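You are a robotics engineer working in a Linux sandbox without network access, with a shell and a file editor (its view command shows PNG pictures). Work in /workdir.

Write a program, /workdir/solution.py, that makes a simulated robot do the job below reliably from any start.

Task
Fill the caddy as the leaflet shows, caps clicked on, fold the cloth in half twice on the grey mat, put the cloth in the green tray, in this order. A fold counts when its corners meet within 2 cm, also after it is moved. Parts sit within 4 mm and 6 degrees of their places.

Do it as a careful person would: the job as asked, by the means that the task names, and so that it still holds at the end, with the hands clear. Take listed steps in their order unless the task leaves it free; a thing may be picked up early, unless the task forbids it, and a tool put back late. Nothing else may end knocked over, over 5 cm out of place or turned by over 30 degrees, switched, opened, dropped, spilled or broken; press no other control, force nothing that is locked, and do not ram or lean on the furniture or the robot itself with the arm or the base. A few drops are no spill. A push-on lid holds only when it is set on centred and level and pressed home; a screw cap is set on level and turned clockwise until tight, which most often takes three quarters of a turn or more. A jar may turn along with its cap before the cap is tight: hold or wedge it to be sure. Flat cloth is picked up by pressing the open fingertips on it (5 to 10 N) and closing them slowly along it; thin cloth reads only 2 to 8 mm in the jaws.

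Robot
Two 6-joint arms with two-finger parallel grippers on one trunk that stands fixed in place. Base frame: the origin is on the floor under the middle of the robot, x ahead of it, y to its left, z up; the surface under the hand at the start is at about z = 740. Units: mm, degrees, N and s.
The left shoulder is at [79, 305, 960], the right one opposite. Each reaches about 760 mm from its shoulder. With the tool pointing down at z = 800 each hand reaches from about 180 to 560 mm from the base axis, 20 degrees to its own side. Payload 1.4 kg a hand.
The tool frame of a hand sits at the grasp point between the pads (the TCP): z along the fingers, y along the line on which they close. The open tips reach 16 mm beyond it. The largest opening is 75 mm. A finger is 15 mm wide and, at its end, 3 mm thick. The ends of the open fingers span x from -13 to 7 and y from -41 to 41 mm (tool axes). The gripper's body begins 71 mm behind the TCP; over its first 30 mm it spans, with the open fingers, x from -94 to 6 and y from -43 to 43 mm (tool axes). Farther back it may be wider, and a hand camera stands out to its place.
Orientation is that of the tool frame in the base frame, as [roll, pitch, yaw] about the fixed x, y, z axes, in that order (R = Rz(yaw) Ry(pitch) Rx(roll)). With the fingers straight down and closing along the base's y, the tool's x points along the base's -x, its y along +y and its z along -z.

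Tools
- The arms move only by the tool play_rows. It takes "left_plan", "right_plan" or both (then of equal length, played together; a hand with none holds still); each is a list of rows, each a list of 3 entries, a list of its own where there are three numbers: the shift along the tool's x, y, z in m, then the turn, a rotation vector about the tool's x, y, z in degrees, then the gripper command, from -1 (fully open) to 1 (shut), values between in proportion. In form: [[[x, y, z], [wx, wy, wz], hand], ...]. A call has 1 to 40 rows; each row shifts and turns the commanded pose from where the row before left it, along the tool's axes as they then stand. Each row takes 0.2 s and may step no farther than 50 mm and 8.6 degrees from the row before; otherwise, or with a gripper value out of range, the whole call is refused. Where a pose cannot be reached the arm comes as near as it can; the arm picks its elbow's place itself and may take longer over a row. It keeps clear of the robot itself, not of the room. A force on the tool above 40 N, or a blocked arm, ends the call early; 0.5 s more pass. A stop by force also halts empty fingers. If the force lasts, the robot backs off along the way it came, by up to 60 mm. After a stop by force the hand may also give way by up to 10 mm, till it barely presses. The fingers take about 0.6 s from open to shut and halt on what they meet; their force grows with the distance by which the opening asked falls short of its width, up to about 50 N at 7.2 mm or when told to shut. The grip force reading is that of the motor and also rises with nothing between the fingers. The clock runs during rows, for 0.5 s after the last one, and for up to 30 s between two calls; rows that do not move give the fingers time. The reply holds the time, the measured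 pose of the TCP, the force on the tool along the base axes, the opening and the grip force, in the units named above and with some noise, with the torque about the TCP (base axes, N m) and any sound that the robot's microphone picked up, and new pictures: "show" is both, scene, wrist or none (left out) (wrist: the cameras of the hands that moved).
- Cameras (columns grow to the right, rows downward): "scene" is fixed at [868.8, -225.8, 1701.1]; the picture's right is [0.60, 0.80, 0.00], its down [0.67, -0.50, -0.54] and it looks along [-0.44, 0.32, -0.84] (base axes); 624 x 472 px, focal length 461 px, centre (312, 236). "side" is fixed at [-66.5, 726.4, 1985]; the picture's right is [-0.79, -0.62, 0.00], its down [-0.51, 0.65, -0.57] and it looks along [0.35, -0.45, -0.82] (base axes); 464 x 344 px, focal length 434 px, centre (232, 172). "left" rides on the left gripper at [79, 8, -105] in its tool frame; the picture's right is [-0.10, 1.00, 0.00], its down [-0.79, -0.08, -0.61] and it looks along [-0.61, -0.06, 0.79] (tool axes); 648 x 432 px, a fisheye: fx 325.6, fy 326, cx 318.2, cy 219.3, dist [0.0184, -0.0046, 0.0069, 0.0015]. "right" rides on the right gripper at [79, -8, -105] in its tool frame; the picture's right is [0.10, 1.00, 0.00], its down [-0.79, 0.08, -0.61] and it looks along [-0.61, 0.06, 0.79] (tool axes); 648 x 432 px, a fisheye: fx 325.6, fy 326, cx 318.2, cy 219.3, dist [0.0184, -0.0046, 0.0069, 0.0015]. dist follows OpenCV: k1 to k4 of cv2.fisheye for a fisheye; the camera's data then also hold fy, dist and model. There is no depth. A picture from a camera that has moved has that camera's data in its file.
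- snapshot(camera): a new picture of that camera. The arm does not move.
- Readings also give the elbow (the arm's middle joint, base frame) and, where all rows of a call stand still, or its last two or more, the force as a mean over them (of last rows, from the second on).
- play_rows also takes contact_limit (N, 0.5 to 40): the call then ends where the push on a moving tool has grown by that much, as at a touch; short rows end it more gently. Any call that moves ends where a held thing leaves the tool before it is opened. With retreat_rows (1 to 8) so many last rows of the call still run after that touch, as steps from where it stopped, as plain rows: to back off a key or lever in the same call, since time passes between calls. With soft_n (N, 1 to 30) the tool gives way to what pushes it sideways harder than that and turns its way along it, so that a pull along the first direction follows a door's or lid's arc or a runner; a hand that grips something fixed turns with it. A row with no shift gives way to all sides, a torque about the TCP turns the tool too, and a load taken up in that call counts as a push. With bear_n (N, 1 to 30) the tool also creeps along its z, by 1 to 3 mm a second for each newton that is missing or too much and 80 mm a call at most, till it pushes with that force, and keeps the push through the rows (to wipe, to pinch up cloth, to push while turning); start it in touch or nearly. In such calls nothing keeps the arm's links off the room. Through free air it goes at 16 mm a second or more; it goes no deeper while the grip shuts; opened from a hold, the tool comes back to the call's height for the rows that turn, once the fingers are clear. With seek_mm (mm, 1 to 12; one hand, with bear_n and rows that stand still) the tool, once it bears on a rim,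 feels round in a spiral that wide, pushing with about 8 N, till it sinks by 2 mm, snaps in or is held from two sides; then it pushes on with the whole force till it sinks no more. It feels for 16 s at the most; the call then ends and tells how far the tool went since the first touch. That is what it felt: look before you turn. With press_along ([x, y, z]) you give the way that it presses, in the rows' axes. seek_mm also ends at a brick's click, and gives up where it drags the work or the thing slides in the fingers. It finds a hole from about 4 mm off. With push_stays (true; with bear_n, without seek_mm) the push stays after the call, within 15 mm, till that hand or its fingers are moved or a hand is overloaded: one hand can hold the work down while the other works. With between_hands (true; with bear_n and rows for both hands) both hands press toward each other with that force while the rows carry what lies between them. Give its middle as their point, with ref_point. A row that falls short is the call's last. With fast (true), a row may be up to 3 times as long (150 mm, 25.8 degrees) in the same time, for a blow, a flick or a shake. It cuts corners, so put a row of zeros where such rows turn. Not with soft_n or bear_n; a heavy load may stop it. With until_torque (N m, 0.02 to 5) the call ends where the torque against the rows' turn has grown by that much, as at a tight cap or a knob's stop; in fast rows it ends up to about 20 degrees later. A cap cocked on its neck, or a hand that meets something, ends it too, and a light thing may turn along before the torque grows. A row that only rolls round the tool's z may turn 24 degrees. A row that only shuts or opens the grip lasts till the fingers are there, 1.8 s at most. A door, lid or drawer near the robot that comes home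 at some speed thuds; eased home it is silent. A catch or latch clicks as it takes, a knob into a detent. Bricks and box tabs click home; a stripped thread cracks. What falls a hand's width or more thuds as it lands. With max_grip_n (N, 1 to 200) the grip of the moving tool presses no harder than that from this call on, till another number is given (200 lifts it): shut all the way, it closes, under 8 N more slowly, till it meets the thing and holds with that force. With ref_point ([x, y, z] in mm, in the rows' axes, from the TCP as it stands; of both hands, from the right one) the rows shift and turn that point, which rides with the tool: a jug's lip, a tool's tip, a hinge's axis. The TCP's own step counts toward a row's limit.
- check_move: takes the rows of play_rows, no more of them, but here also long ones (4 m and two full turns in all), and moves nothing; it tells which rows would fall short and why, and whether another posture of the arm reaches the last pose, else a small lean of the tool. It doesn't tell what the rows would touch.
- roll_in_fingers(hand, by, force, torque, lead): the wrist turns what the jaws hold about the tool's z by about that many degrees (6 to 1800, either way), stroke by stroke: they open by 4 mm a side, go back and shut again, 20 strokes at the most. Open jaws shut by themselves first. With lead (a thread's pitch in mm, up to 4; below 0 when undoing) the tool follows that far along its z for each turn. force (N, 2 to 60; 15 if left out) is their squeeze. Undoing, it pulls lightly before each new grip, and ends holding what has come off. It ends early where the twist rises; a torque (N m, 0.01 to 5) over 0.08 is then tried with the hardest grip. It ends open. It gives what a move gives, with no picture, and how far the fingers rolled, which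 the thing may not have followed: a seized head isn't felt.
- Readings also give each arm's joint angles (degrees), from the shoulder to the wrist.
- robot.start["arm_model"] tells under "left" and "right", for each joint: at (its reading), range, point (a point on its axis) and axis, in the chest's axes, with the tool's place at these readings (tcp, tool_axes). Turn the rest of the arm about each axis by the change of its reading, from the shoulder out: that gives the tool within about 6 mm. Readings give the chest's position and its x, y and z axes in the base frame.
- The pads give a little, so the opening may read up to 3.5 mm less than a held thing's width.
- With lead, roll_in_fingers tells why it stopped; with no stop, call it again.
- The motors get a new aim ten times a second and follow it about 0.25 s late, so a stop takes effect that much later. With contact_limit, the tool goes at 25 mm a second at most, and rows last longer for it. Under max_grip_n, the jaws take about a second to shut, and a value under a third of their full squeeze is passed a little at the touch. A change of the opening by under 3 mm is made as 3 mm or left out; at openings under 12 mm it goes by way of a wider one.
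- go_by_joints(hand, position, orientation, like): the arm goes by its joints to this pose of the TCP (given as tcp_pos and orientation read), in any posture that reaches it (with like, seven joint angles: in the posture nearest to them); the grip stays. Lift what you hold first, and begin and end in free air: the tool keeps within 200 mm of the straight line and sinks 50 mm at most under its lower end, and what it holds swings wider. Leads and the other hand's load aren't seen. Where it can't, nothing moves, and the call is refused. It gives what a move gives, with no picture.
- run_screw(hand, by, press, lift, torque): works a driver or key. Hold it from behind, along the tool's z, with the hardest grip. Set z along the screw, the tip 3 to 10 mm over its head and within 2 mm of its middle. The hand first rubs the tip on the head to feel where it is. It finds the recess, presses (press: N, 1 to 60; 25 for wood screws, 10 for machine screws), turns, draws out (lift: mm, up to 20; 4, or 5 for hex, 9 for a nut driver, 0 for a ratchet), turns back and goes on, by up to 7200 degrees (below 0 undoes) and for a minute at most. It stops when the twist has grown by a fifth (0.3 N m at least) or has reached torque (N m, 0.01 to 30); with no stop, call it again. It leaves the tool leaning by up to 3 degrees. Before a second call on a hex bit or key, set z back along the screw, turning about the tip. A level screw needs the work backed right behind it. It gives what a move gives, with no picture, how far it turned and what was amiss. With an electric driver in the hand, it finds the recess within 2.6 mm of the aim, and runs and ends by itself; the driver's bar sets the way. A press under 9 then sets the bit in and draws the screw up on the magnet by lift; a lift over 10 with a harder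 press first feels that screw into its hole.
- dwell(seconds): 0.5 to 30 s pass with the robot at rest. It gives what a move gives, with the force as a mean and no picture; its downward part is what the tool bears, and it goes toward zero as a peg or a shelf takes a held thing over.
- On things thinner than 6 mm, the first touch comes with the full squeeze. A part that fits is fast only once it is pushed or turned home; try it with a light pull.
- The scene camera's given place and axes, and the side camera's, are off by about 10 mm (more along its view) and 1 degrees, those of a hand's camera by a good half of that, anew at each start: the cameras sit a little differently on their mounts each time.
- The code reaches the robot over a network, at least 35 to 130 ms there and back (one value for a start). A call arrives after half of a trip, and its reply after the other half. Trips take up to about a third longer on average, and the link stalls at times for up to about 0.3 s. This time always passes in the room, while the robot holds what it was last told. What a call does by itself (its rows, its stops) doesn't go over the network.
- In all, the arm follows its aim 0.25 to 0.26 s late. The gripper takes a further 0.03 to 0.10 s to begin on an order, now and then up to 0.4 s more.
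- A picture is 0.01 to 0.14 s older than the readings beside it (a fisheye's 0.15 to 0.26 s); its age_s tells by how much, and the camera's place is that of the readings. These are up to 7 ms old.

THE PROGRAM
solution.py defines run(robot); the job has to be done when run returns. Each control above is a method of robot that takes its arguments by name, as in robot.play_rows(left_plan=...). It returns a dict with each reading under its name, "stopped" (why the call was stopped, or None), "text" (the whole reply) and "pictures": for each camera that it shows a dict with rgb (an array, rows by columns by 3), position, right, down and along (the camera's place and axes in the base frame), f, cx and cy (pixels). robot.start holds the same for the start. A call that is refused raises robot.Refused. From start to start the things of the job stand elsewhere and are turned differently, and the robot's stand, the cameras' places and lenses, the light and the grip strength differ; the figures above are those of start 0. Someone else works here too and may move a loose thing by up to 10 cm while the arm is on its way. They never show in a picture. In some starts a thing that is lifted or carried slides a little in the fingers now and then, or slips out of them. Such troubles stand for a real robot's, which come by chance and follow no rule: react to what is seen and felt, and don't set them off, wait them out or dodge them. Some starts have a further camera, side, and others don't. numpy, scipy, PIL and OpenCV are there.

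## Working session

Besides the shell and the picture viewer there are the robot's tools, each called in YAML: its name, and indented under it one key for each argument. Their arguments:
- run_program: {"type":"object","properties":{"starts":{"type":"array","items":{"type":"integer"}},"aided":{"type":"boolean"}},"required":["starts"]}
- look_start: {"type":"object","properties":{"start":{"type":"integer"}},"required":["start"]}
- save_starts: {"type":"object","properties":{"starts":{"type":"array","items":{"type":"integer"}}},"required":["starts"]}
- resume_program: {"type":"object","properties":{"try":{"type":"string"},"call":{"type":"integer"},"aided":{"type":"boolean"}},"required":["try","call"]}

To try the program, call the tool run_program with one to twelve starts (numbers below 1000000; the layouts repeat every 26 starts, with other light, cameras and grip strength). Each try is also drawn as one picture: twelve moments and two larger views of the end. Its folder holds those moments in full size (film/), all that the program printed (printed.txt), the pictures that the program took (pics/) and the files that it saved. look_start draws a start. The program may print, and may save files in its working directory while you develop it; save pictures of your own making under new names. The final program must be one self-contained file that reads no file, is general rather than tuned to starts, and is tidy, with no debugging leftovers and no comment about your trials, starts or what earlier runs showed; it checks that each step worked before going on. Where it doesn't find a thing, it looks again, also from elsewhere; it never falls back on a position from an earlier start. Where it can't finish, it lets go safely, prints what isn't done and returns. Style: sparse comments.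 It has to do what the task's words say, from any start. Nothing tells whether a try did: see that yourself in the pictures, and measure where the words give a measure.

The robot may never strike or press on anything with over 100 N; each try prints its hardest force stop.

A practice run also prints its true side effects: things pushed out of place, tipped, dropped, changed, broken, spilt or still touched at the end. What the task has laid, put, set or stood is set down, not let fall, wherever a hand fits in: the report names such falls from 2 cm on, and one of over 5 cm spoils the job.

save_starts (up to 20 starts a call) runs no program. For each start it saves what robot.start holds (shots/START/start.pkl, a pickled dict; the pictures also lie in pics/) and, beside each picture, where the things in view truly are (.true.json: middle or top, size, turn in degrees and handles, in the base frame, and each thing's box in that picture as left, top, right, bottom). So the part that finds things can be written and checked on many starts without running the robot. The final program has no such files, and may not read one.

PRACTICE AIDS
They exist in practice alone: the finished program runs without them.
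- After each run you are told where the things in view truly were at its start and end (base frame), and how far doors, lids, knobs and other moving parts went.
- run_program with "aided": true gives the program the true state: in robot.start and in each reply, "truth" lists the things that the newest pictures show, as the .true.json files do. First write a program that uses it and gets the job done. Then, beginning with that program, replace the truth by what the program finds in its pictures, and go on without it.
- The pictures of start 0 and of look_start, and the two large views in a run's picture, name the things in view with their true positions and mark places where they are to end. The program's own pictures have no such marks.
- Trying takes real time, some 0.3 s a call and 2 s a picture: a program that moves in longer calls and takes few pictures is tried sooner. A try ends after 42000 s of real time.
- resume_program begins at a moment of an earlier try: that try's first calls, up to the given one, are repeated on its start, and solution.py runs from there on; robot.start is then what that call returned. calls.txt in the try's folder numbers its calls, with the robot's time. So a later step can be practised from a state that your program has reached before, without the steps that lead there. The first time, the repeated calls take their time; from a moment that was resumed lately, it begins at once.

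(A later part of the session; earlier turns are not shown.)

```bash
cd /workdir && python3 t162.py 214 | cut -c1-200; ls runs/ | tail -14; cat runs/214_start1015/out.txt | cut -c1-170 | head -60
```

```text
VF 214.1030 L16 r1 t6  F1  -3, -8|-11,  2 r  4, -4,  2 dc1   7,  9 up  -8, -1, 5| -6,  5, 5|-25,  2, 6 F2  -2,  1, 4| -4,  6, 3| -6,  4, 6  9/ 7 E 17/17
VF 214.1012 L24 r1 t6  F1  -3, -9| -6,  2 r  0, -1,  2 dc1   0,  0 up -16,  1, 3| -6, -3,11|-21, -2, 5 F2  -8, -4, 6| -2, -2, 9| -8, -3, 8 12/ 9 E 11/11
VF 214.1045 L5  r1 t6  F1  -3, -1| -7,  4 r -1,  1,  3 dc1   4,  4 up -20, -3, 3| -8,  3,10|-33,  4, 8 F2  -3,  0, 8| -1,  4, 8| -8,  4,10 13/ 9 E 14/ 8
VF 214.1067 L1  r1 t6  F1   1, -9| -8,  1 r  1, -1,  3 dc1   1,  0 up  -8, -1, 2| -6, -4, 2|-27, -6, 8 F2  -1,  1, 3| -2, -6, 1| -5,  4, 8 12/10 E 13/13
VF 214.1037 L23 r1 t6  F1  -8, -9| -2,  4 r -3,  1,  0 dc1   3, 13 up -16,  1, 4|-11, 12,10|-35,  6,11 F2 -11, -8, 4| -5,  9, 9|-10, 14, 8 23/23 E 58/57
VF 214.1036 L22 r1 t6  F1   3, -7|-19,  7 r 21,-13, 11 dc1   3,  4 up   2, 22, 0| -3, -1, 2| -8, 13,23 F2   2, 22, 0| -3, -1, 2| -8, 13,23 28/24 E 19/17
VT 214.1011 L23 r1 t6  F1  -8, -7|-11,  1 r  2, -2, 13 dc1   3,  3 up  -9, -8, 6| -6, -3, 6|-27, -4, 6 F2  -4, -6, 5| -3, -1, 4| -7,  3, 6 10/ 9 E 10/ 8
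VT 214.1019 L5  r1 t6  F1  -6, -7|-11,  2 r  6, -6,  6 dc1   0,  1 up  -6,-16, 5| -6, -4, 7|-19,-13, 6 F2   0, -7, 5| -3, -1, 4| -7, -1, 6  9/ 9 E 12/ 5
VT 214.1004 L16 r1 t6  F1  -7, -9|-15,  0 r -4,  2,  1 dc1   1,  0 up -23, -9, 4|-11,-10, 2|-30, -3, 5 F2 -11,-10, 3| -8, -9, 2| -7,  0, 4 15/15 E 10/ 9
VT 214.1010 L22 r1 t6  F1  -5,-10|-11, -2 r  8, -6,  4 dc1   0, 12 up  -7,-14, 3|-15, -1, 6|-23,  1,10 F2   3,-16, 1| -7,  0, 3| -8, -4, 6 19/18 E 10/10
VT 214.1038 L24 r1 t6  F1  -4, -6|-10, -4 r  2, -2,  5 dc1   7, 12 up -16,-21, 3| -8,  4, 2|-33, -9, 5 F2  -6,-12, 3| -6,  6, 1|-13,  1, 3 18/18 E 12/11
VT 214.1015 L1  r1 t6  F1  69,  2| -8, -1 r 23,-60, 85 dc1   3, 13 up -42,-21,20|-13,  4, 2|-192,130, 0 F2 -41,-24,18| -7, -1, 2|-192,130, 0 232/232 E 249/248
212_start1045
213_start1011
214_start1004
214_start1010
214_start1011
214_start1012
214_start1015
214_start1019
214_start1030
214_start1036
214_start1037
214_start1038
214_start1045
214_start1067
VARIANT {'n': 'T', 'thick': {2: 3.5}}
    refit caddy 0.90 moved [-0.9  0.2  0.4] err [-0.6  1.   0.3] tilt 0
bottle 0 4
    refit bottle 0.96 moved [-0.2 -0.1  0.6] err [-0.6  0.1  1.7] tilt 0
   take left tilt 60 q5 -19 q6 5 cost 7 True
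    refit bottle 0.85 moved [ 1.9 -0.5 -0.7] err [ 1.3 -0.4  1. ] tilt 0
   gripped 36.5 of 36.5 miss [-0.8  0.5 -0.5]
   put cost 4 left tilt 60 q5 -52 q6 41
   hold 0.85 [ 1.3  0.8 -0.3] [-0.  -0.4  0.1] 36.5
    refit caddy 0.90 moved [ 1.3 -0.6 -0.1] err [0.6 0.4 0.2] tilt 0
   slid 0.71 -> 0.82 [ 1.9  0.2 -1. ] [-0.5 -5.2  0.6]
   hold 0.82 [-0.  0.  0.] [0. 0. 0.] 36.5
    refit caddy 0.79 moved [-0.6  0.8  0.3] err [0.  1.3 0.6] tilt 0
   miss [-0.4  4.3 -1.8] skew 4.8
   hold 0.79 [ 0.2  0.  -0.1] [-0.1  0.1  0.1] 36.5
    refit caddy 0.79 moved [ 0.3  0.6 -0.1] err [0.4 1.9 0.5] tilt 0
   miss [ 0.3  0.7 -0.5] skew 0.3
   stray [-2.3  1.3  0. ]
   dip [ 3.7  0.6 15.4] 4.4
   dip [ 0.4 -2.3 11.3] 8.5
   dip [ 0.8 -3.3  8.6] 11.2
   lowered [ 2.7 -1.2  5.1]
   lowered [ 2.9 -1.1  2.5]
   opened to 43.3
bottle 1 32
    refit caddy 0.90 moved [-1.  -0.9 -0.6] err [-0.7  1.  -0.2] tilt 0
    seated? [-0.8  1.8  1.7] tilt 2.8 bottle 0.79 moved [-1.   1.9  1.7] err [-2.5  1.3 -0.8] tilt 0
CLEARED
   site [-30.  -8.] 4 right
drawn-3,43    61 c3  157, 173,  1| -303, -45,  0| -293, -71,  0| 309 281 top 20 75.0 0.0 
end left      74 c3  157, 173,  1| -303, -45,  0| -293, -71,  0| 309 281 top 20 35.0 0.0 err -0.0,0.4
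     pin [30. -2.]
     pinch left tilt 22 z -2.5 -0.3 -> -1.8 inner slid -2.9 opening 1.7
end right     88 c3  157, 173,  1| -280, -57,  0| -294, -70,  0| 291 281 top 20 0.9 38.0 err 0.3,-0.6
     pin [34. -2.]
     pinch right tilt 3 z -1.8 0.3 -> -0.5 inner slid -3.0 opening 2.3
end left      97 c3  157, 173,  1| -280, -57,  0| -278, -48, 15| 273 281 top 20 36.9 1.7 err -19.8,-4.1
end left      99 c3  157, 173,  1| -280, -57,  0| -278, -48, 15| 273 281 top 20 36.9 1.7 err -19.4,-5.4
end left     102 c3  157, 173,  1| -280, -57,  0| -278, -48, 15| 273 281 top 20 36.9 1.7 err -18.6,-4.2
     pin [ 31. -16.]
     pinch left tilt 29 z -3.5 -1.4 -> -3.5 inner slid -5.9 opening 1.7
   insets [22. 20.] [ 21. -16.] span 261
far left     112 c3  -23, 173,  1|  -96, -55,255| -126, -15,247| 263 308 top 256 1.7 1.7 UNSEEN
far right    113 c3  -23, 173,  1|  -96, -55,255| -126, -15,247| 263 308 top 256 1.7 1.7 UNSEEN
  at [ 10. 138.] [  10. -170.]
far left     115 c3  -51, 182,  1| -162, -65,186| -180, -17,180| 258 308 top 187 1.7 1.7 UNSEEN
far right    116 c3  -51, 182,  1| -162, -65,186| -180, -17,180| 258 308 top 187 1.7 1.7 err 1.0,-3.7
  at [-12. 180.] [ -12. -128.]
far left     118 c3  -91, 160,  1| -144, -70,185| -186, -28,178| 258 308 top 186 1.7 1.7 UNSEEN
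far right    119 c3  -91, 160,  1| -144, -70,185| -186, -28,178| 258 308 top 186 1.7 1.7 err 1.6,-5.4
  at [-28. 161.] [ -28. -147.]
far left     121 c3  -91, 160,  1|  -27, -24, 84|  -81,  14, 75| 261 308 top 85 1.7 1.7 UNSEEN
far right    122 c3  -91, 160,  1|  -27, -24, 84|  -81,  14, 75| 261 308 top 85 1.7 1.7 err -0.2,-4.5
  at [-35. 161.] [ -35. -147.]
laid6        128 c3  -91, 160,  1|   27, -19, 25|  -29,  18, 18| 262 308 top 29 1.7 1.7 
@c0 laid f3,9 t3,26
@c1 laid f-33,6 t-34,19
@c0 open f6,9 t41,18
@c1 open f-27,8 t-11,3
@c0 iron f13,5 t41,14
```

```bash
cd /workdir && ls runs/214_start1015/ | head -40; ./cv.sh 3 'runs/214_start1015/v_*far*left*' 2>&1 | tail -2; cat cv.sh
```

```text
c_009_pre.jpg
c_015_base.jpg
c_017_put.jpg
c_022_put.jpg
c_029_seated.jpg
c_034_check.jpg
calls.txt
ck_192_fold-once_385.7.pkl
ck_263_fold-again_501.5.pkl
ck_336_stow_664.6.pkl
film
film.png
log.pkl
out.txt
pics
printed.txt
s_192_fold_once.png
s_263_fold_again.png
s_336_stow.png
solution.py
states.pkl
text.txt
v_061_drawn-3,43.jpg
v_074_end-left.jpg
v_088_end-right.jpg
v_097_end-left.jpg
v_099_end-left.jpg
v_102_end-left.jpg
v_112_far-left.jpg
v_113_far-right.jpg
v_115_far-left.jpg
v_116_far-right.jpg
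v_118_far-left.jpg
v_119_far-right.jpg
v_121_far-left.jpg
v_122_far-right.jpg
v_144_above.jpg
v_158_above.jpg
v_162_above.jpg
v_175_above.jpg
    h=max(i.shape[0] for i in ims); w=max(i.shape[1] for i in ims)
ValueError: max() iterable argument is empty
#!/bin/bash
# cv.sh cols globs... : montage of scene crops (round the cloth) and wrist pictures
python3 - "$@" <<'PY'
import glob,cv2,sys,numpy as np
from mont import mont
F=[f for g in sys.argv[2:] for f in sorted(glob.glob('runs/'+g),key=lambda f:(f.split('/')[1],f.split('/')[-1][2:]))];ims=[]
for f in F:
    im=cv2.imread(f)
    if '/s_' in f:
        b,g,r=np.moveaxis(im.astype(float),-1,0);n,_,st,c=cv2.connectedComponentsWithStats(np.uint8((b>1.5*r)&(b>1.1*g)&(b>40)));k=1+st[1:,4].argmax() if n>1 else 0;w=int(max(st[k,2],st[k,3],90)*.7)
        x,y=int(st[k,0]+st[k,2]/2),int(st[k,1]+st[k,3]/2);im=cv2.resize(cv2.copyMakeBorder(im,w,w,w,w,0)[y:y+2*w,x:x+2*w],(300,300),interpolation=cv2.INTER_CUBIC)
    else: im=cv2.resize(im[0:400,124:524],(300,300))
    ims.append(np.uint8(255*(im/255.)**.8))
mont(ims,int(sys.argv[1]),'tmp/a.png',1,[f[5:8]+'.'+f.split('/')[1].split('start')[1]+f.split('/')[-1][1:-4] for f in F])
PY
```

```bash
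cd /workdir && ./cv.sh 4 '214_start1015/v_*far-left*' '214_start1015/s_*fold_once*' '212_start1041/v_*far-left*' '212_start1041/s_*fold_once*'
```

```text
(no output)
```

View /workdir/tmp/a.png

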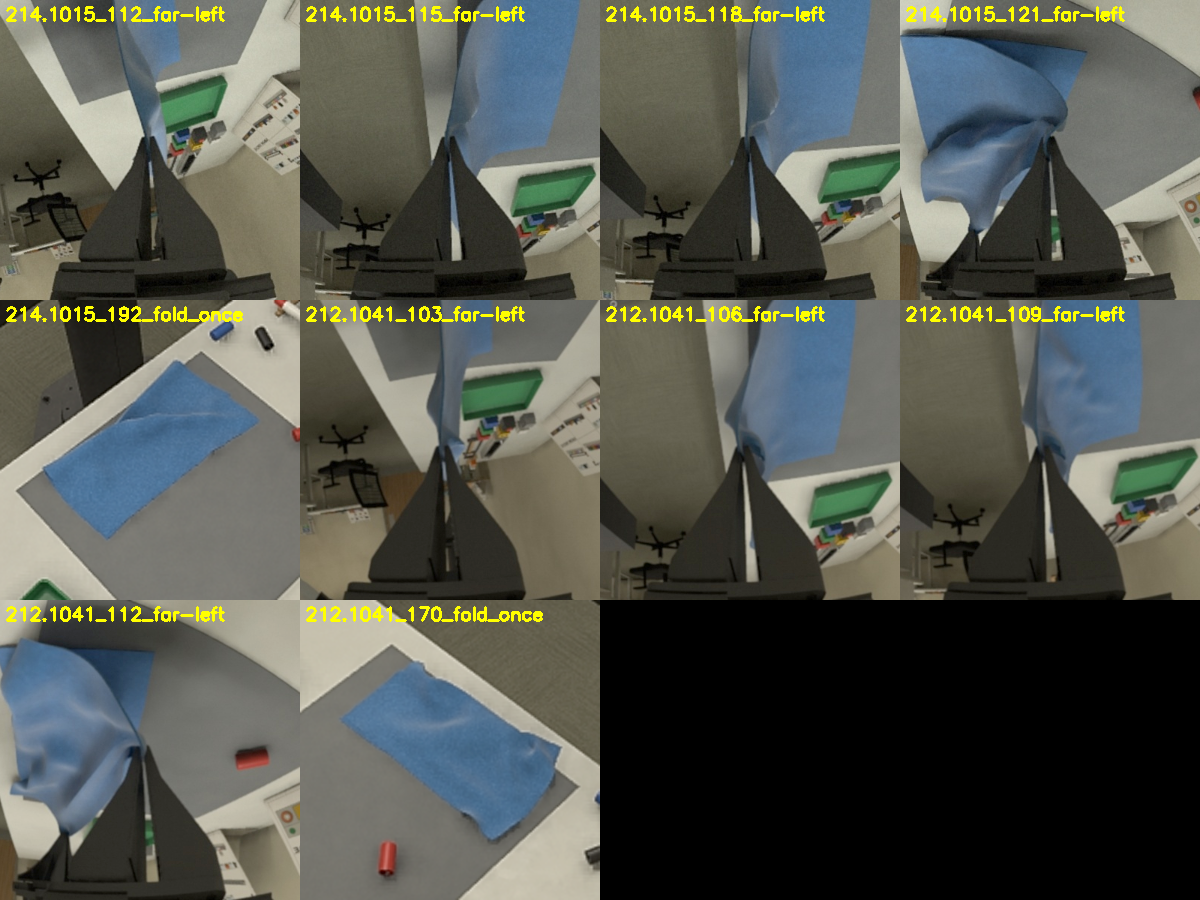

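```bash
cd /workdir && cat > t189.py <<'E'
import glob,re,sys,collections
from layouts import *
E
head -c 900 t162.py; echo; cat > t189.py <<'E'
import glob,re,sys,collections
C=collections.Counter()
for f in sorted(glob.glob('runs/*/out.txt')):
    r=int(f[5:8])
    if r<int(sys.argv[1]): continue
    t=open(f).read()
    L=''.join('-' if 'UNSEEN' in l else '+' for l in t.splitlines() if l.startswith('far left'))
    R=''.join('-' if 'UNSEEN' in l else '+' for l in t.splitlines() if l.startswith('far right'))
    if not L: continue
    C[L,R]+=1
    if L[-1]=='-' or R[-1]=='-' or '+' not in L[:-1]:
        s=int(f.split('start')[1].split('/')[0]); print(r,s,s%26,L,R)
print(C)
E
python3 t189.py 165
```

```text
import sys,glob,re,numpy as np
def uv(p): return '%3d,%3d,%2d'%(round((p[0]-p[1])*.707),round((p[0]+p[1])*.707),p[2])
rows=[]
for r in sys.argv[1:]:
  for d in sorted(glob.glob(f'runs/{r}_start*')):
    s=int(d.split('start')[1].split('_')[0]); L=[re.sub(r' +',' ',l).strip() for l in open(d+'/out.txt',errors='ignore')]
    n=re.search(r"'n': '?(\w+)",' '.join(L[:3])); n=n[1] if n else ''
    P=lambda l:[np.array(p.split(','),float) for p in l.split('|')[1:4] if p.count(',')==2]
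    i=[k for k,l in enumerate(L) if l.startswith('FOLD_ONCE')]
    if not i: continue
    f1=P(L[i[0]]); L=L[i[0]:]
    g=lambda t:[l for l in L if l.startswith(t)]
    if not g('FOLD_AGAIN') or 'SPREAD' not in g('FOLD_AGAIN')[0]: print('FAILED',d); continue
    laid=g('laid')[0]; ab=g('above')[0]; f2=g('FOLD_AGAIN')[0]; end=[l for l in L if 'SPREAD' in l][-1]
    S=lambda l:'%2s/%2s'%re.search(r'SPREAD (\d+) xy (
166 79 1 --+ -++
190 1015 1 --+ -++
212 1041 1 ---- -+++
214 1015 1 ---- -+++
Counter({('+++', '+++'): 166, ('+++', '-++'): 18, ('-++', '-++'): 12, ('-+++', '-+++'): 5, ('--+', '-++'): 2, ('-++', '+++'): 2, ('----', '-+++'): 2})
```

```bash
cd /workdir && for d in 166_start79 190_start1015 212_start1041 214_start1015 214_start1067; do echo == $d; grep -E "site|^far left|^  at|insets|FOLD_ONCE" runs/$d/out.txt | cut -c1-110; done; ls runs | grep -E "_start(1|27|53|79|105|131|157|1015|1041|1067|1093)$" | tail -20; cat dev/rec.py | head -40
```

```text
== 166_start79
   site [-30.  -8.] 6 right
   insets [ 22. -18.] [22. 22.] span 279
far left     480 c3   -1, 153,  1| -114, -40,240| -125,  -8,249| 275 309 top 250 1.8 2.0 UNSEEN
  at [-28. 153.] [  -2. -154.]
far left     483 c3  -10, 149,  1| -179, -50,167| -180, -18,177| 275 307 top 178 1.8 2.0 UNSEEN
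  at [-28. 153.] [  14. -160.]
far left     486 c3  -15, 149,  1|  -91, -41, 67|  -86,  -8, 75| 276 307 top 76 1.8 2.0 err 1.7,1.6
  at [-13. 150.] [  14. -159.]
FOLD_ONCE    511 c3  -15, 150,  1|   -1,  -7,  2|   -5,  -2,  1| 302 308 top 11 41.8 74.6 
== 190_start1015
   site [-30.  -8.] 4 right
   insets [ 22. -16.] [22. 20.] span 278
far left      91 c3    5, 153,  1| -121, -37,238| -127,   1,243| 270 308 top 244 1.5 1.7 UNSEEN
  at [-28. 153.] [  -2. -154.]
far left      94 c3  -10, 151,  1| -180, -47,169| -186, -10,175| 269 307 top 176 1.5 1.7 UNSEEN
  at [-28. 153.] [  18. -157.]
far left      97 c3  -12, 151,  1|  -94, -42, 67|  -86,  -1, 72| 269 307 top 74 1.5 1.7 err 1.5,1.8
  at [-10. 153.] [  19. -156.]
FOLD_ONCE    124 c3  -12, 151,  1|   -6,  -6,  2|   -6,   3,  2| 298 306 top 11 42.0 74.5 
== 212_start1041
   site [-30.  -8.] 3 right
   insets [22. 19.] [ 22. -19.] span 269
far left     103 c3  -36, 170,  1|  -80, -60,244| -116, -13,245| 255 308 top 246 1.7 1.4 UNSEEN
  at [ 10. 138.] [  10. -170.]
far left     106 c3  -71, 187,  1| -144, -76,171| -167, -21,174| 250 308 top 180 1.7 1.4 UNSEEN
  at [-28. 186.] [ -28. -122.]
far left     109 c3 -113, 162,  1| -109, -80,172| -171, -36,175| 250 307 top 179 1.7 1.4 UNSEEN
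  at [-29. 168.] [ -29. -140.]
far left     112 c3 -113, 162,  1|    2, -26, 72|  -74,  12, 72| 256 306 top 77 1.7 1.4 UNSEEN
  at [-43. 169.] [ -43. -139.]
FOLD_ONCE    170 c3 -113, 162,  1|   64,   6,  6|   -8,   4,  3| 297 306 top 28 41.7 75.0 
== 214_start1015
   site [-30.  -8.] 4 right
   insets [22. 20.] [ 21. -16.] span 261
far left     112 c3  -23, 173,  1|  -96, -55,255| -126, -15,247| 263 308 top 256 1.7 1.7 UNSEEN
  at [ 10. 138.] [  10. -170.]
far left     115 c3  -51, 182,  1| -162, -65,186| -180, -17,180| 258 308 top 187 1.7 1.7 UNSEEN
  at [-12. 180.] [ -12. -128.]
far left     118 c3  -91, 160,  1| -144, -70,185| -186, -28,178| 258 308 top 186 1.7 1.7 UNSEEN
  at [-28. 161.] [ -28. -147.]
far left     121 c3  -91, 160,  1|  -27, -24, 84|  -81,  14, 75| 261 308 top 85 1.7 1.7 UNSEEN
  at [-35. 161.] [ -35. -147.]
FOLD_ONCE    192 c3  -91, 160,  1|   69,   2,  1|   -8,  -1,  2| 301 308 top 28 41.6 75.0 
== 214_start1067
   site [-30.  -8.] 13 right
   insets [ 19. -19.] [23. 21.] span 273
far left      90 c3  -23, 127,  1| -115, -29,240|  -99,  24,244| 260 307 top 245 1.5 1.6 UNSEEN
  at [-16. 143.] [  38. -161.]
far left      93 c3  -58, 134,  1| -176, -47,166| -152,   7,175| 261 307 top 176 1.5 1.6 err 1.7,1.9
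  at [-56. 136.] [ -16. -173.]
far left      96 c3  -66, 132,  1|  -69, -37, 67|  -87,   4, 73| 263 307 top 78 1.5 1.6 err 2.8,1.1
  at [-63. 133.] [ -15. -173.]
FOLD_ONCE    123 c3  -66, 132,  1|    1,  -9,  2|   -8,   1,  2| 296 307 top 14 42.2 75.0 
190_start1015
191_start1015
191_start1041
191_start1067
192_start1041
193_start1041
194_start1041
197_start1041
200_start1015
200_start1041
200_start1067
207_start1041
208_start1015
208_start1041
208_start1067
211_start157
212_start1015
212_start1041
214_start1015
214_start1067
import pickle, time, os, traceback, glob, io
np.set_printoptions(precision=1, suppress=True, linewidth=200)
class Rec:
    def __init__(self, robot, n0=0):
        self._r = robot; self.n = n0; self.start = robot.start; self.Refused = robot.Refused
        self._f = open('log.pkl', 'wb'); self._t = open('text.txt', 'w'); self.truth = {}; self.last = robot.start
        self._save('start', {}, robot.start)
    def _save(self, name, kw, r):
        r2 = dict(r)
        r2['pictures'] = {k: {**{a: b for a, b in v.items() if a != 'rgb'}, 'png': cv2.imencode('.png', v['rgb'])[1]} for k, v in r.get('pictures', {}).items()} if name == 'start' else list(r.get('pictures', {}))
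        pickle.dump((self.n, name, kw, r2), self._f); self._f.flush()
        for t in r.get('truth') or []:
            o = self.truth.get(t['name']); self.truth[t['name']] = t; c = lambda t: np.array(t.get('centre') or t.get('top') or [0, 0, 0], float)
            if o and norm(c(t) - c(o)) > 7 and abs(c(t)[2] - c(o)[2]) < 2 and t['name'] != 'cloth' and c(t)[2] < 812: log('   JUMP', self.n, t['name'], c(o), c(t))
        extra = [l for l in r.get('text', '').split('\n') if l and not l.startswith(('left_', 'right_', 'chest', 'clock', 'left joints', 'right joints'))]
        print(self.n, name, {k: (len(v) if k.endswith('plan') else v) for k, v in kw.items()}, r.get('clock'), r.get('stopped'), extra, file=self._t, flush=True)
    def __getattr__(self, name):
        f = getattr(self._r, name)
        def g(**kw):
            self.n += 1
            r = f(**kw); self._save(name, kw, r)
            if 'clock' in r and name != 'check_move': self.last = r
            return r
        return g
_out = []
def log(*a):
    if not _out: _out.append(open('out.txt', 'w'))
    print(*a, file=_out[0], flush=True)
Solid.pad = 0.
def _png(b): return cv2.imdecode(b, 1)
def _blank(c): return c.__new__(c)
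class _P(pickle.Pickler):
    def __init__(s, f):
        super().__init__(f); s.names = {id(v): k for k, v in globals().items() if isinstance(v, (type, Shape)) and k[0] != '_' or k in ('_png', '_blank')}
    def persistent_id(s, o):
        if isinstance(o, Rec): return 'robot'
        if isinstance(o, View) : o.__dict__.pop('colour', None); o.__dict__.pop('dullness', None); o.__dict__.pop('clear', None)
        return s.names.get(id(o))
def dump(o, path):
    with open(path, 'wb') as f: _P(f).dump(o)
```

```bash
cd /workdir && cat > t190.py <<'E'
import glob,re,sys,collections
for f in sorted(glob.glob('runs/*/out.txt')):
    r=int(f[5:8])
    if r<int(sys.argv[1]): continue
    T=open(f).read().splitlines()
    L=[l for l in T if l.startswith('far left')];R=[l for l in T if l.startswith('far right')]
    if not L or 'UNSEEN' not in L[0]: continue
    s=int(f.split('start')[1].split('/')[0]); site=[l for l in T if 'site' in l]
    print(r,s,'L%d'%(s%26),'UNSEEN' in R[0],re.sub(' +',' ',site[0]) if site else '',[re.sub(' +','',l.split('c3')[1].split('|')[0])[:-2] for l in L], [re.sub(' +',' ',l[5:]) for l in T if l.startswith('  at')][-1])
E
python3 t190.py 165
```

```text
165 27 L1 True  site [-30. -8.] 4 right ['-10,131', '-18,129', '-22,129'] [-19. 130.] [ -12. -180.]
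166 79 L1 True  site [-30. -8.] 6 right ['-1,153', '-10,149', '-15,149'] [-13. 150.] [ 14. -159.]
178 1015 L1 True  site [-30. -8.] 4 right ['5,125', '-4,124', '-10,123'] [ -8. 124.] [ -7. -186.]
181 98 L20 False  site [15. 7.] 0 left ['41,169', '19,170', '19,170'] [ 21. 170.] [ 27. -137.]
182 126 L22 False  site [-30. -8.] 10 right ['-18,157', '-49,148', '-49,148'] [-47. 149.] [ 21. -152.]
184 1015 L1 True  site [-30. -8.] 4 right ['-9,132', '-12,132', '-15,132'] [-12. 133.] [ -10. -177.]
185 1015 L1 True  site [-30. -8.] 4 right ['-2,135', '-9,134', '-12,134'] [ -9. 135.] [ -6. -175.]
186 1015 L1 True  site [-30. -8.] 4 right ['0,130', '-11,128', '-17,128'] [-15. 129.] [ -12. -180.]
190 1015 L1 True  site [-30. -8.] 4 right ['5,153', '-10,151', '-12,151'] [-10. 153.] [ 19. -156.]
191 1015 L1 True  site [-30. -8.] 4 right ['4,124', '-32,138', '-41,136'] [-38. 137.] [ -39. -173.]
191 1041 L1 True  site [-30. -8.] 3 right ['5,123', '-29,136', '-36,136'] [-33. 136.] [ -49. -174.]
191 1067 L1 True  site [-30. -8.] 3 right ['2,144', '-27,153', '-27,153'] [-25. 154.] [ -26. -156.]
200 1015 L1 True  site [-30. -8.] 4 right ['1,150', '-27,159', '-28,159'] [-26. 160.] [ -18. -151.]
200 1041 L1 True  site [-30. -8.] 3 right ['4,139', '-25,151', '-26,151'] [-23. 152.] [ -25. -159.]
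200 1067 L1 True  site [-30. -8.] 3 right ['-1,127', '-37,143', '-43,141'] [-40. 141.] [ -45. -168.]
208 1015 L1 True  site [-30. -8.] 4 right ['7,152', '-29,161', '-47,157', '-47,157'] [-45. 158.] [ -27. -151.]
208 1041 L1 True  site [-30. -8.] 3 right ['8,149', '-24,159', '-46,157', '-46,157'] [-43. 157.] [ -27. -151.]
208 1067 L1 True  site [-30. -8.] 3 right ['1,149', '-31,160', '-48,157', '-48,157'] [-45. 157.] [ -31. -151.]
211 157 L1 True  site [-30. -8.] 4 right ['4,152', '-32,164', '-54,159', '-54,159'] [-52. 159.] [ -17. -148.]
212 1015 L1 True  site [-30. -8.] 4 right ['1,150', '-29,159', '-46,157', '-46,157'] [-43. 158.] [ -27. -151.]
212 1041 L1 True  site [-30. -8.] 3 right ['-36,170', '-71,187', '-113,162', '-113,162'] [-43. 169.] [ -43. -139.]
214 1015 L1 True  site [-30. -8.] 4 right ['-23,173', '-51,182', '-91,160', '-91,160'] [-35. 161.] [ -35. -147.]
214 1067 L1 True  site [-30. -8.] 13 right ['-23,127', '-58,134', '-66,132'] [-63. 133.] [ -15. -173.]
```

```bash
cd /workdir && cut -c1-260 dev/cdbg.py | head -50; cat dev/cgo.py | cut -c1-220
```

```text
def _corners(self):
    T = self.robot.truth
    if 'cloth' not in T or 'grey mat' not in T: return None
    m = T['grey mat']['top']; C = (self.mat * flat(m[0], m[1], MAT).inv()).carry(np.array(T['cloth']['own_corners'], float))
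    if not hasattr(self, 'c0'): self.c0 = int(np.argmax(C[:, 1] - C[:, 0]))
    return np.roll(C, -self.c0, 0)[::-1 if hasattr(self, 'flipped') else 1]
def _tell(self, tag, seen=None, view=None):
    C = _corners(self); s = ''
    if view is not None: cv2.imwrite('v_%03d_%s.jpg' % (self.robot.n, tag.replace(' ', '-')), view.rgb[..., ::-1])
    if C is None: return log(tag, self.robot.n, seen)
    f = lambda c: '%4.0f,%4.0f,%3.0f|' % tuple(c @ getattr(self, 'turned', np.eye(3))); t = self.robot.truth['cloth']
    if seen is not None: s = 'err ' + ' '.join('%.1f,%.1f' % tuple((p - C[norm(C - p).argmin()])[:2]) for p in np.atleast_2d(seen))
    elif view is not None and tag[:3] in ('nea', 'far', 'end'): s = 'UNSEEN'
    two = norm(C[0] - C[1]) < 150
    log('%-12s %3d c3 %s' % (tag, self.robot.n, f(self.mat.inv().carry(C[3:])[0])), f(C[0] - C[2 if two else 3]), *((f(C[1] - C[2]), f(C[3] - C[2]), 'SPREAD %.0f xy %.0f' % (max(norm(p - q) for p, q in combinations(C, 2)), max(norm((p - q)[:2]) for p, q in com
        'top %.0f' % (t['top_z'] - MAT), '%.1f %.1f' % (self.left.opening, self.right.opening), s)
def _fingers(self, arm, way):
    T = arm.tool(); f = T.carry(fingertip(T.R) + np.array([[0, 1, 0], [0, -1, 0]]) * arm.opening / 2); f = f[np.argsort(f @ way)]
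    if arm.opening > 15:
        self._f0 = f; C = _corners(self)
        if C is not None: log('     pin', *[(np.array([way, np.cross(UP, way)]) @ (f[1] - c)).round() for c in C if norm(c - f[0]) < 50][:2])
    else: log('     pinch', arm.side, 'tilt %.0f z %.1f %.1f -> %.1f inner slid %.1f opening %.1f' % (np.degrees(np.arccos(-T.R[2, 2])), *(self._f0[:, 2] - MAT), f[0, 2] - MAT, (f[1] - self._f0[1]) @ way, arm.opening))
Motion.tell, Motion.fingers, Motion.corners = _tell, _fingers, _corners
_K = {}
def K(name, default): return _K.get(name, default)
def pick_variant():
    V = eval(open('/workdir/tmp/variants').read()); k = 0
    if isinstance(V, dict): V = [v for S, v in V.items() if int(os.getcwd().split('start')[-1].split('_')[0]) in S] or [{}]
    while True:
        try: os.mkdir('/workdir/tmp/lock/%d' % k + isinstance(V, tuple) * os.getcwd().split('start')[-1].split('_')[0].rjust(6, '_')); break
        except FileExistsError: k += 1
    _K.update(V[k % len(V)]); log('VARIANT', _K)

def _say(self, tag, arm, corner, way):
    C = _corners(self)
    if C is None: return
    F = np.array([way, np.cross(UP, way), UP]); C = (C[[2, 1, 0, 3] if norm(C[0] - C[1]) < 150 else [3, 0]] - corner) @ F.T
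    T = arm.tool(); f = T.carry(fingertip(T.R) + np.array([[0, 1, 0], [0, -1, 0]]) * arm.opening / 2); f = (f[np.argsort(f @ way)] - corner) @ F.T
    log('.%-6s' % tag, '%.0f %.0f %.1f %.1f #' % (*f[0], f[1, 2]), '|'.join('%.0f %.0f %.0f' % tuple(c) for c in C), arm.opening)
Motion.say = _say
def _trial(b):
    arm = b.right; corner, edges = b.stack; depth = K('depth', 42); way = -unit(sum(edges)); b.shot('x'); C = b.corners(); corner = level(C[2])
    say = lambda tag: (cv2.imwrite('v_%03d_%s.jpg' % (b.robot.n, tag), b.look(arm).rgb[..., ::-1]), b.say(tag, arm, corner, way))
    out = 5 - min((C - corner) @ way); arm.facing = -1
    tool = b.astride(arm, corner, way, -1, depth, 4, out)
    b.hover(arm, tool, depth + out); say('before'); b.scoop(arm, tool, way, 4)
    b.carry({arm: [arm.tool().shifted(22 * UP + 5 * way), b.holding(arm, level(arm.grasp + 15 * way, MAT + 50), way)]}, 12); say('up')
    if b.corners()[:, 2].min() < MAT + 25: raise Stuck('missed')
    spot = level(arm.grasp + 280 * way)
    b.carry({arm: [b.holding(arm, spot - back * way + up * UP, way) for back, up in [(245, 125), (190, 230), (170, 200), (130, 160), (80, 105), (35, 45), (15, 22)]]}, 12)
def run(robot):
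    robot = Rec(robot); t0 = time.time(); S = os.getcwd().split('start')[-1].split('_')[0]; f = '/workdir/tmp/cal/%s.pkl' % S
    try:
        pick_variant(); THICK.update(K('thick', {})); PRESS.update(K('press', {}))
        if robot.start['clock'] > 1: b = restore(Folder, robot); b.__dict__.setdefault('snaps', 0)
        elif os.path.exists(f):
            b = Folder.__new__(Folder); b.__dict__.update(undump(f, robot)); b.__dict__.setdefault('snaps', 0)
            for a in b.arms: a.lead[:] = 0; a.grip = -1.; a.read(robot.start); a.order = a.q.copy()
            b.park(b.right); b.park(b.left)
        else: b = Folder(robot); b.calibrate(); dump(b.__dict__, f)
        if not b.things:
            b.furnish()
            if b.bottle.pose.p[1] < b.mat.p[1] + 275 or S == "5": b.find(b.caddy); b.place(b.bottle); b.park(b.left); b.park(b.right); log('CLEARED')
        b.fixtures[0] = box(-2000, 2000, -2000, 2000, 0, TABLE + 22); stage = getattr(b, 'stage', 0)
        for k, name in enumerate(K('steps', ['fold_once', 'fold_again', 'stow'])):
            if k < stage: continue
            getattr(b, name)(); b.park(b.left); b.park(b.right); b.shot(name); b.tell(name.upper()); b.stage = k + 1; checkpoint(b, name.replace('_', '-'))
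    except Stuck as e: log('STUCK', e, *[f.name for f in traceback.extract_tb(e.__traceback__)][2:])
    except Exception: print(traceback.format_exc()[-300:]); log(traceback.format_exc())
    print('calls', robot.n, 'real %.0f' % (time.time() - t0))
```

```bash
cd /workdir && cat > tmp/e.py <<'E'
from ed import *
f='src/l_pinch.py'
sub(f,"""        lead = K('lead', 1) if layers > 1 else 1
""","")
sub(f,"np.zeros(2 + lead)], arm.tool()","0, 0, 0], arm.tool()")
sub(f,"K('floor', 16)","K('floor', 11)")
sub(f,"[arm.grip] * lead + [jaw(width) for width in widths[1:len(widths) - lead]]","[arm.grip] + [jaw(width) for width in widths[1:-1]]")
sub(f,"        if K('stepwise', 0) and layers > 1: return self.stepwise(arm, way, widths, changes)  # dev\n","")
f='src/m_cloth.py'
sub(f,'''    def far_corners(self, corners, radius):
        """Corrects the far corners' places, a hidden one like the other; returns the pose of the edge between them."""''','''    def far_corners(self, corners, known=()):
        """Corrects the far corners' places, a hidden one like the other; returns the pose of their edge and the arms that saw theirs."""''')
sub(f,"MAT + 1, radius)","MAT + 1, 40 if arm in known else 70)")
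sub(f,"""corners[self.right]) - 90))

    def stretched""","""corners[self.right]) - 90)), set(misses)

    def stretched""")
sub(f,"Pose([40, HAND","Pose([K('blind', 25), HAND")
sub(f,"edge, held = self.far_corners(corners, 70), goal","(edge, _), held = self.far_corners(corners), goal")
sub(f,"""            edge = self.far_corners(corners, 70)
            if (goal.inv() * edge).p[0] < 9:""","""            edge, known = self.far_corners(corners)
            if len(known) < 2 or (goal.inv() * edge).p[0] < 9:""")
sub(f,"edge = self.far_corners(corners, 40)","edge, _ = self.far_corners(corners, known)")
E
PYTHONPATH=. python3 tmp/e.py; grep -n "play({arm: arm.order + changes" dev/fallback188.txt; grep -n "widths, tool = " dev/fallback188.txt; ls tmp/cal | sed 's/.pkl//' | sort -n | awk '{printf "%s(L%d) ", $1, $1%26}'; python3 t188.py 182 189 2>&1 | tail -25 | cut -c1-150
```

```text
2119:            self.play({arm: arm.order + changes[1:]}, [arm.grip] + [jaw(width) for width in widths[1:-1]])
2110:        widths, tool = np.r_[np.linspace(arm.opening, 13, int(arm.opening / 5)), 0, 0, 0], arm.tool()
1000(L12) 1001(L13) 1002(L14) 1003(L15) 1004(L16) 1005(L17) 1006(L18) 1008(L20) 1009(L21) 1010(L22) 1011(L23) 1012(L24) 1013(L25) 1014(L0) 1015(L1) 1016(L2) 1017(L3) 1018(L4) 1019(L5) 1020(L6) 1021(L7) 1022(L8) 1023(L9) 1024(L10) 1025(L11) 1030(L16) 1034(L20) 1036(L22) 1037(L23) 1038(L24) 1041(L1) 1045(L5) 1046(L6) 1060(L20) 1067(L1) 1072(L6) 1086(L20) 1098(L6) 11 141 [474.  -2.] l -15   7  -0 pick  4 land 16 |
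14 144 [450. -32.] l   0   7   0 pick  4 land 28 |
15 145 [480. -62.] l -15   7   0 pick  4 land 24 |
16 146 [408. -98.] r   0   7  10 pick  4 land  0 |
17 121 [498. -68.] l -15   7 -10 pick  4 land 24 |
17 147 [498. -68.] l -15   7   0 pick  4 land 24 |
18 122 [570.  -2.] l -30  22   0 pick 10 land 32 |
18 148 [564.  10.] l -30  22   0 pick 10 land 31 |
19 123 [498.   4.] l -15  22   0 pick  4 land 15 |
19 149 [498.  -8.] l -15  22   0 pick  4 land 15 |
20 124 [390. -14.] l  15   7   0 pick  4 land 24 |
20 150 [390. -26.] l  15  22   0 pick  4 land 19 |
21 125 [486. -56.] l -15   7   0 pick  4 land 24 |
22 126 [504. -86.] r -30  -8  10 pick 24 land  0 |
23 127 [474. -86.] r -15  -8  10 pick  5 land  3 |
24 128 [420. -92.] r   0   7  10 pick  4 land  0 |
25 129 [468. -50.] l -15  -8   0 pick  4 land 27 |
```

```bash
cd /workdir && ./var.sh none "[dict(n='F')]" dbg cdbg cgo
```

```text
(no output)
```

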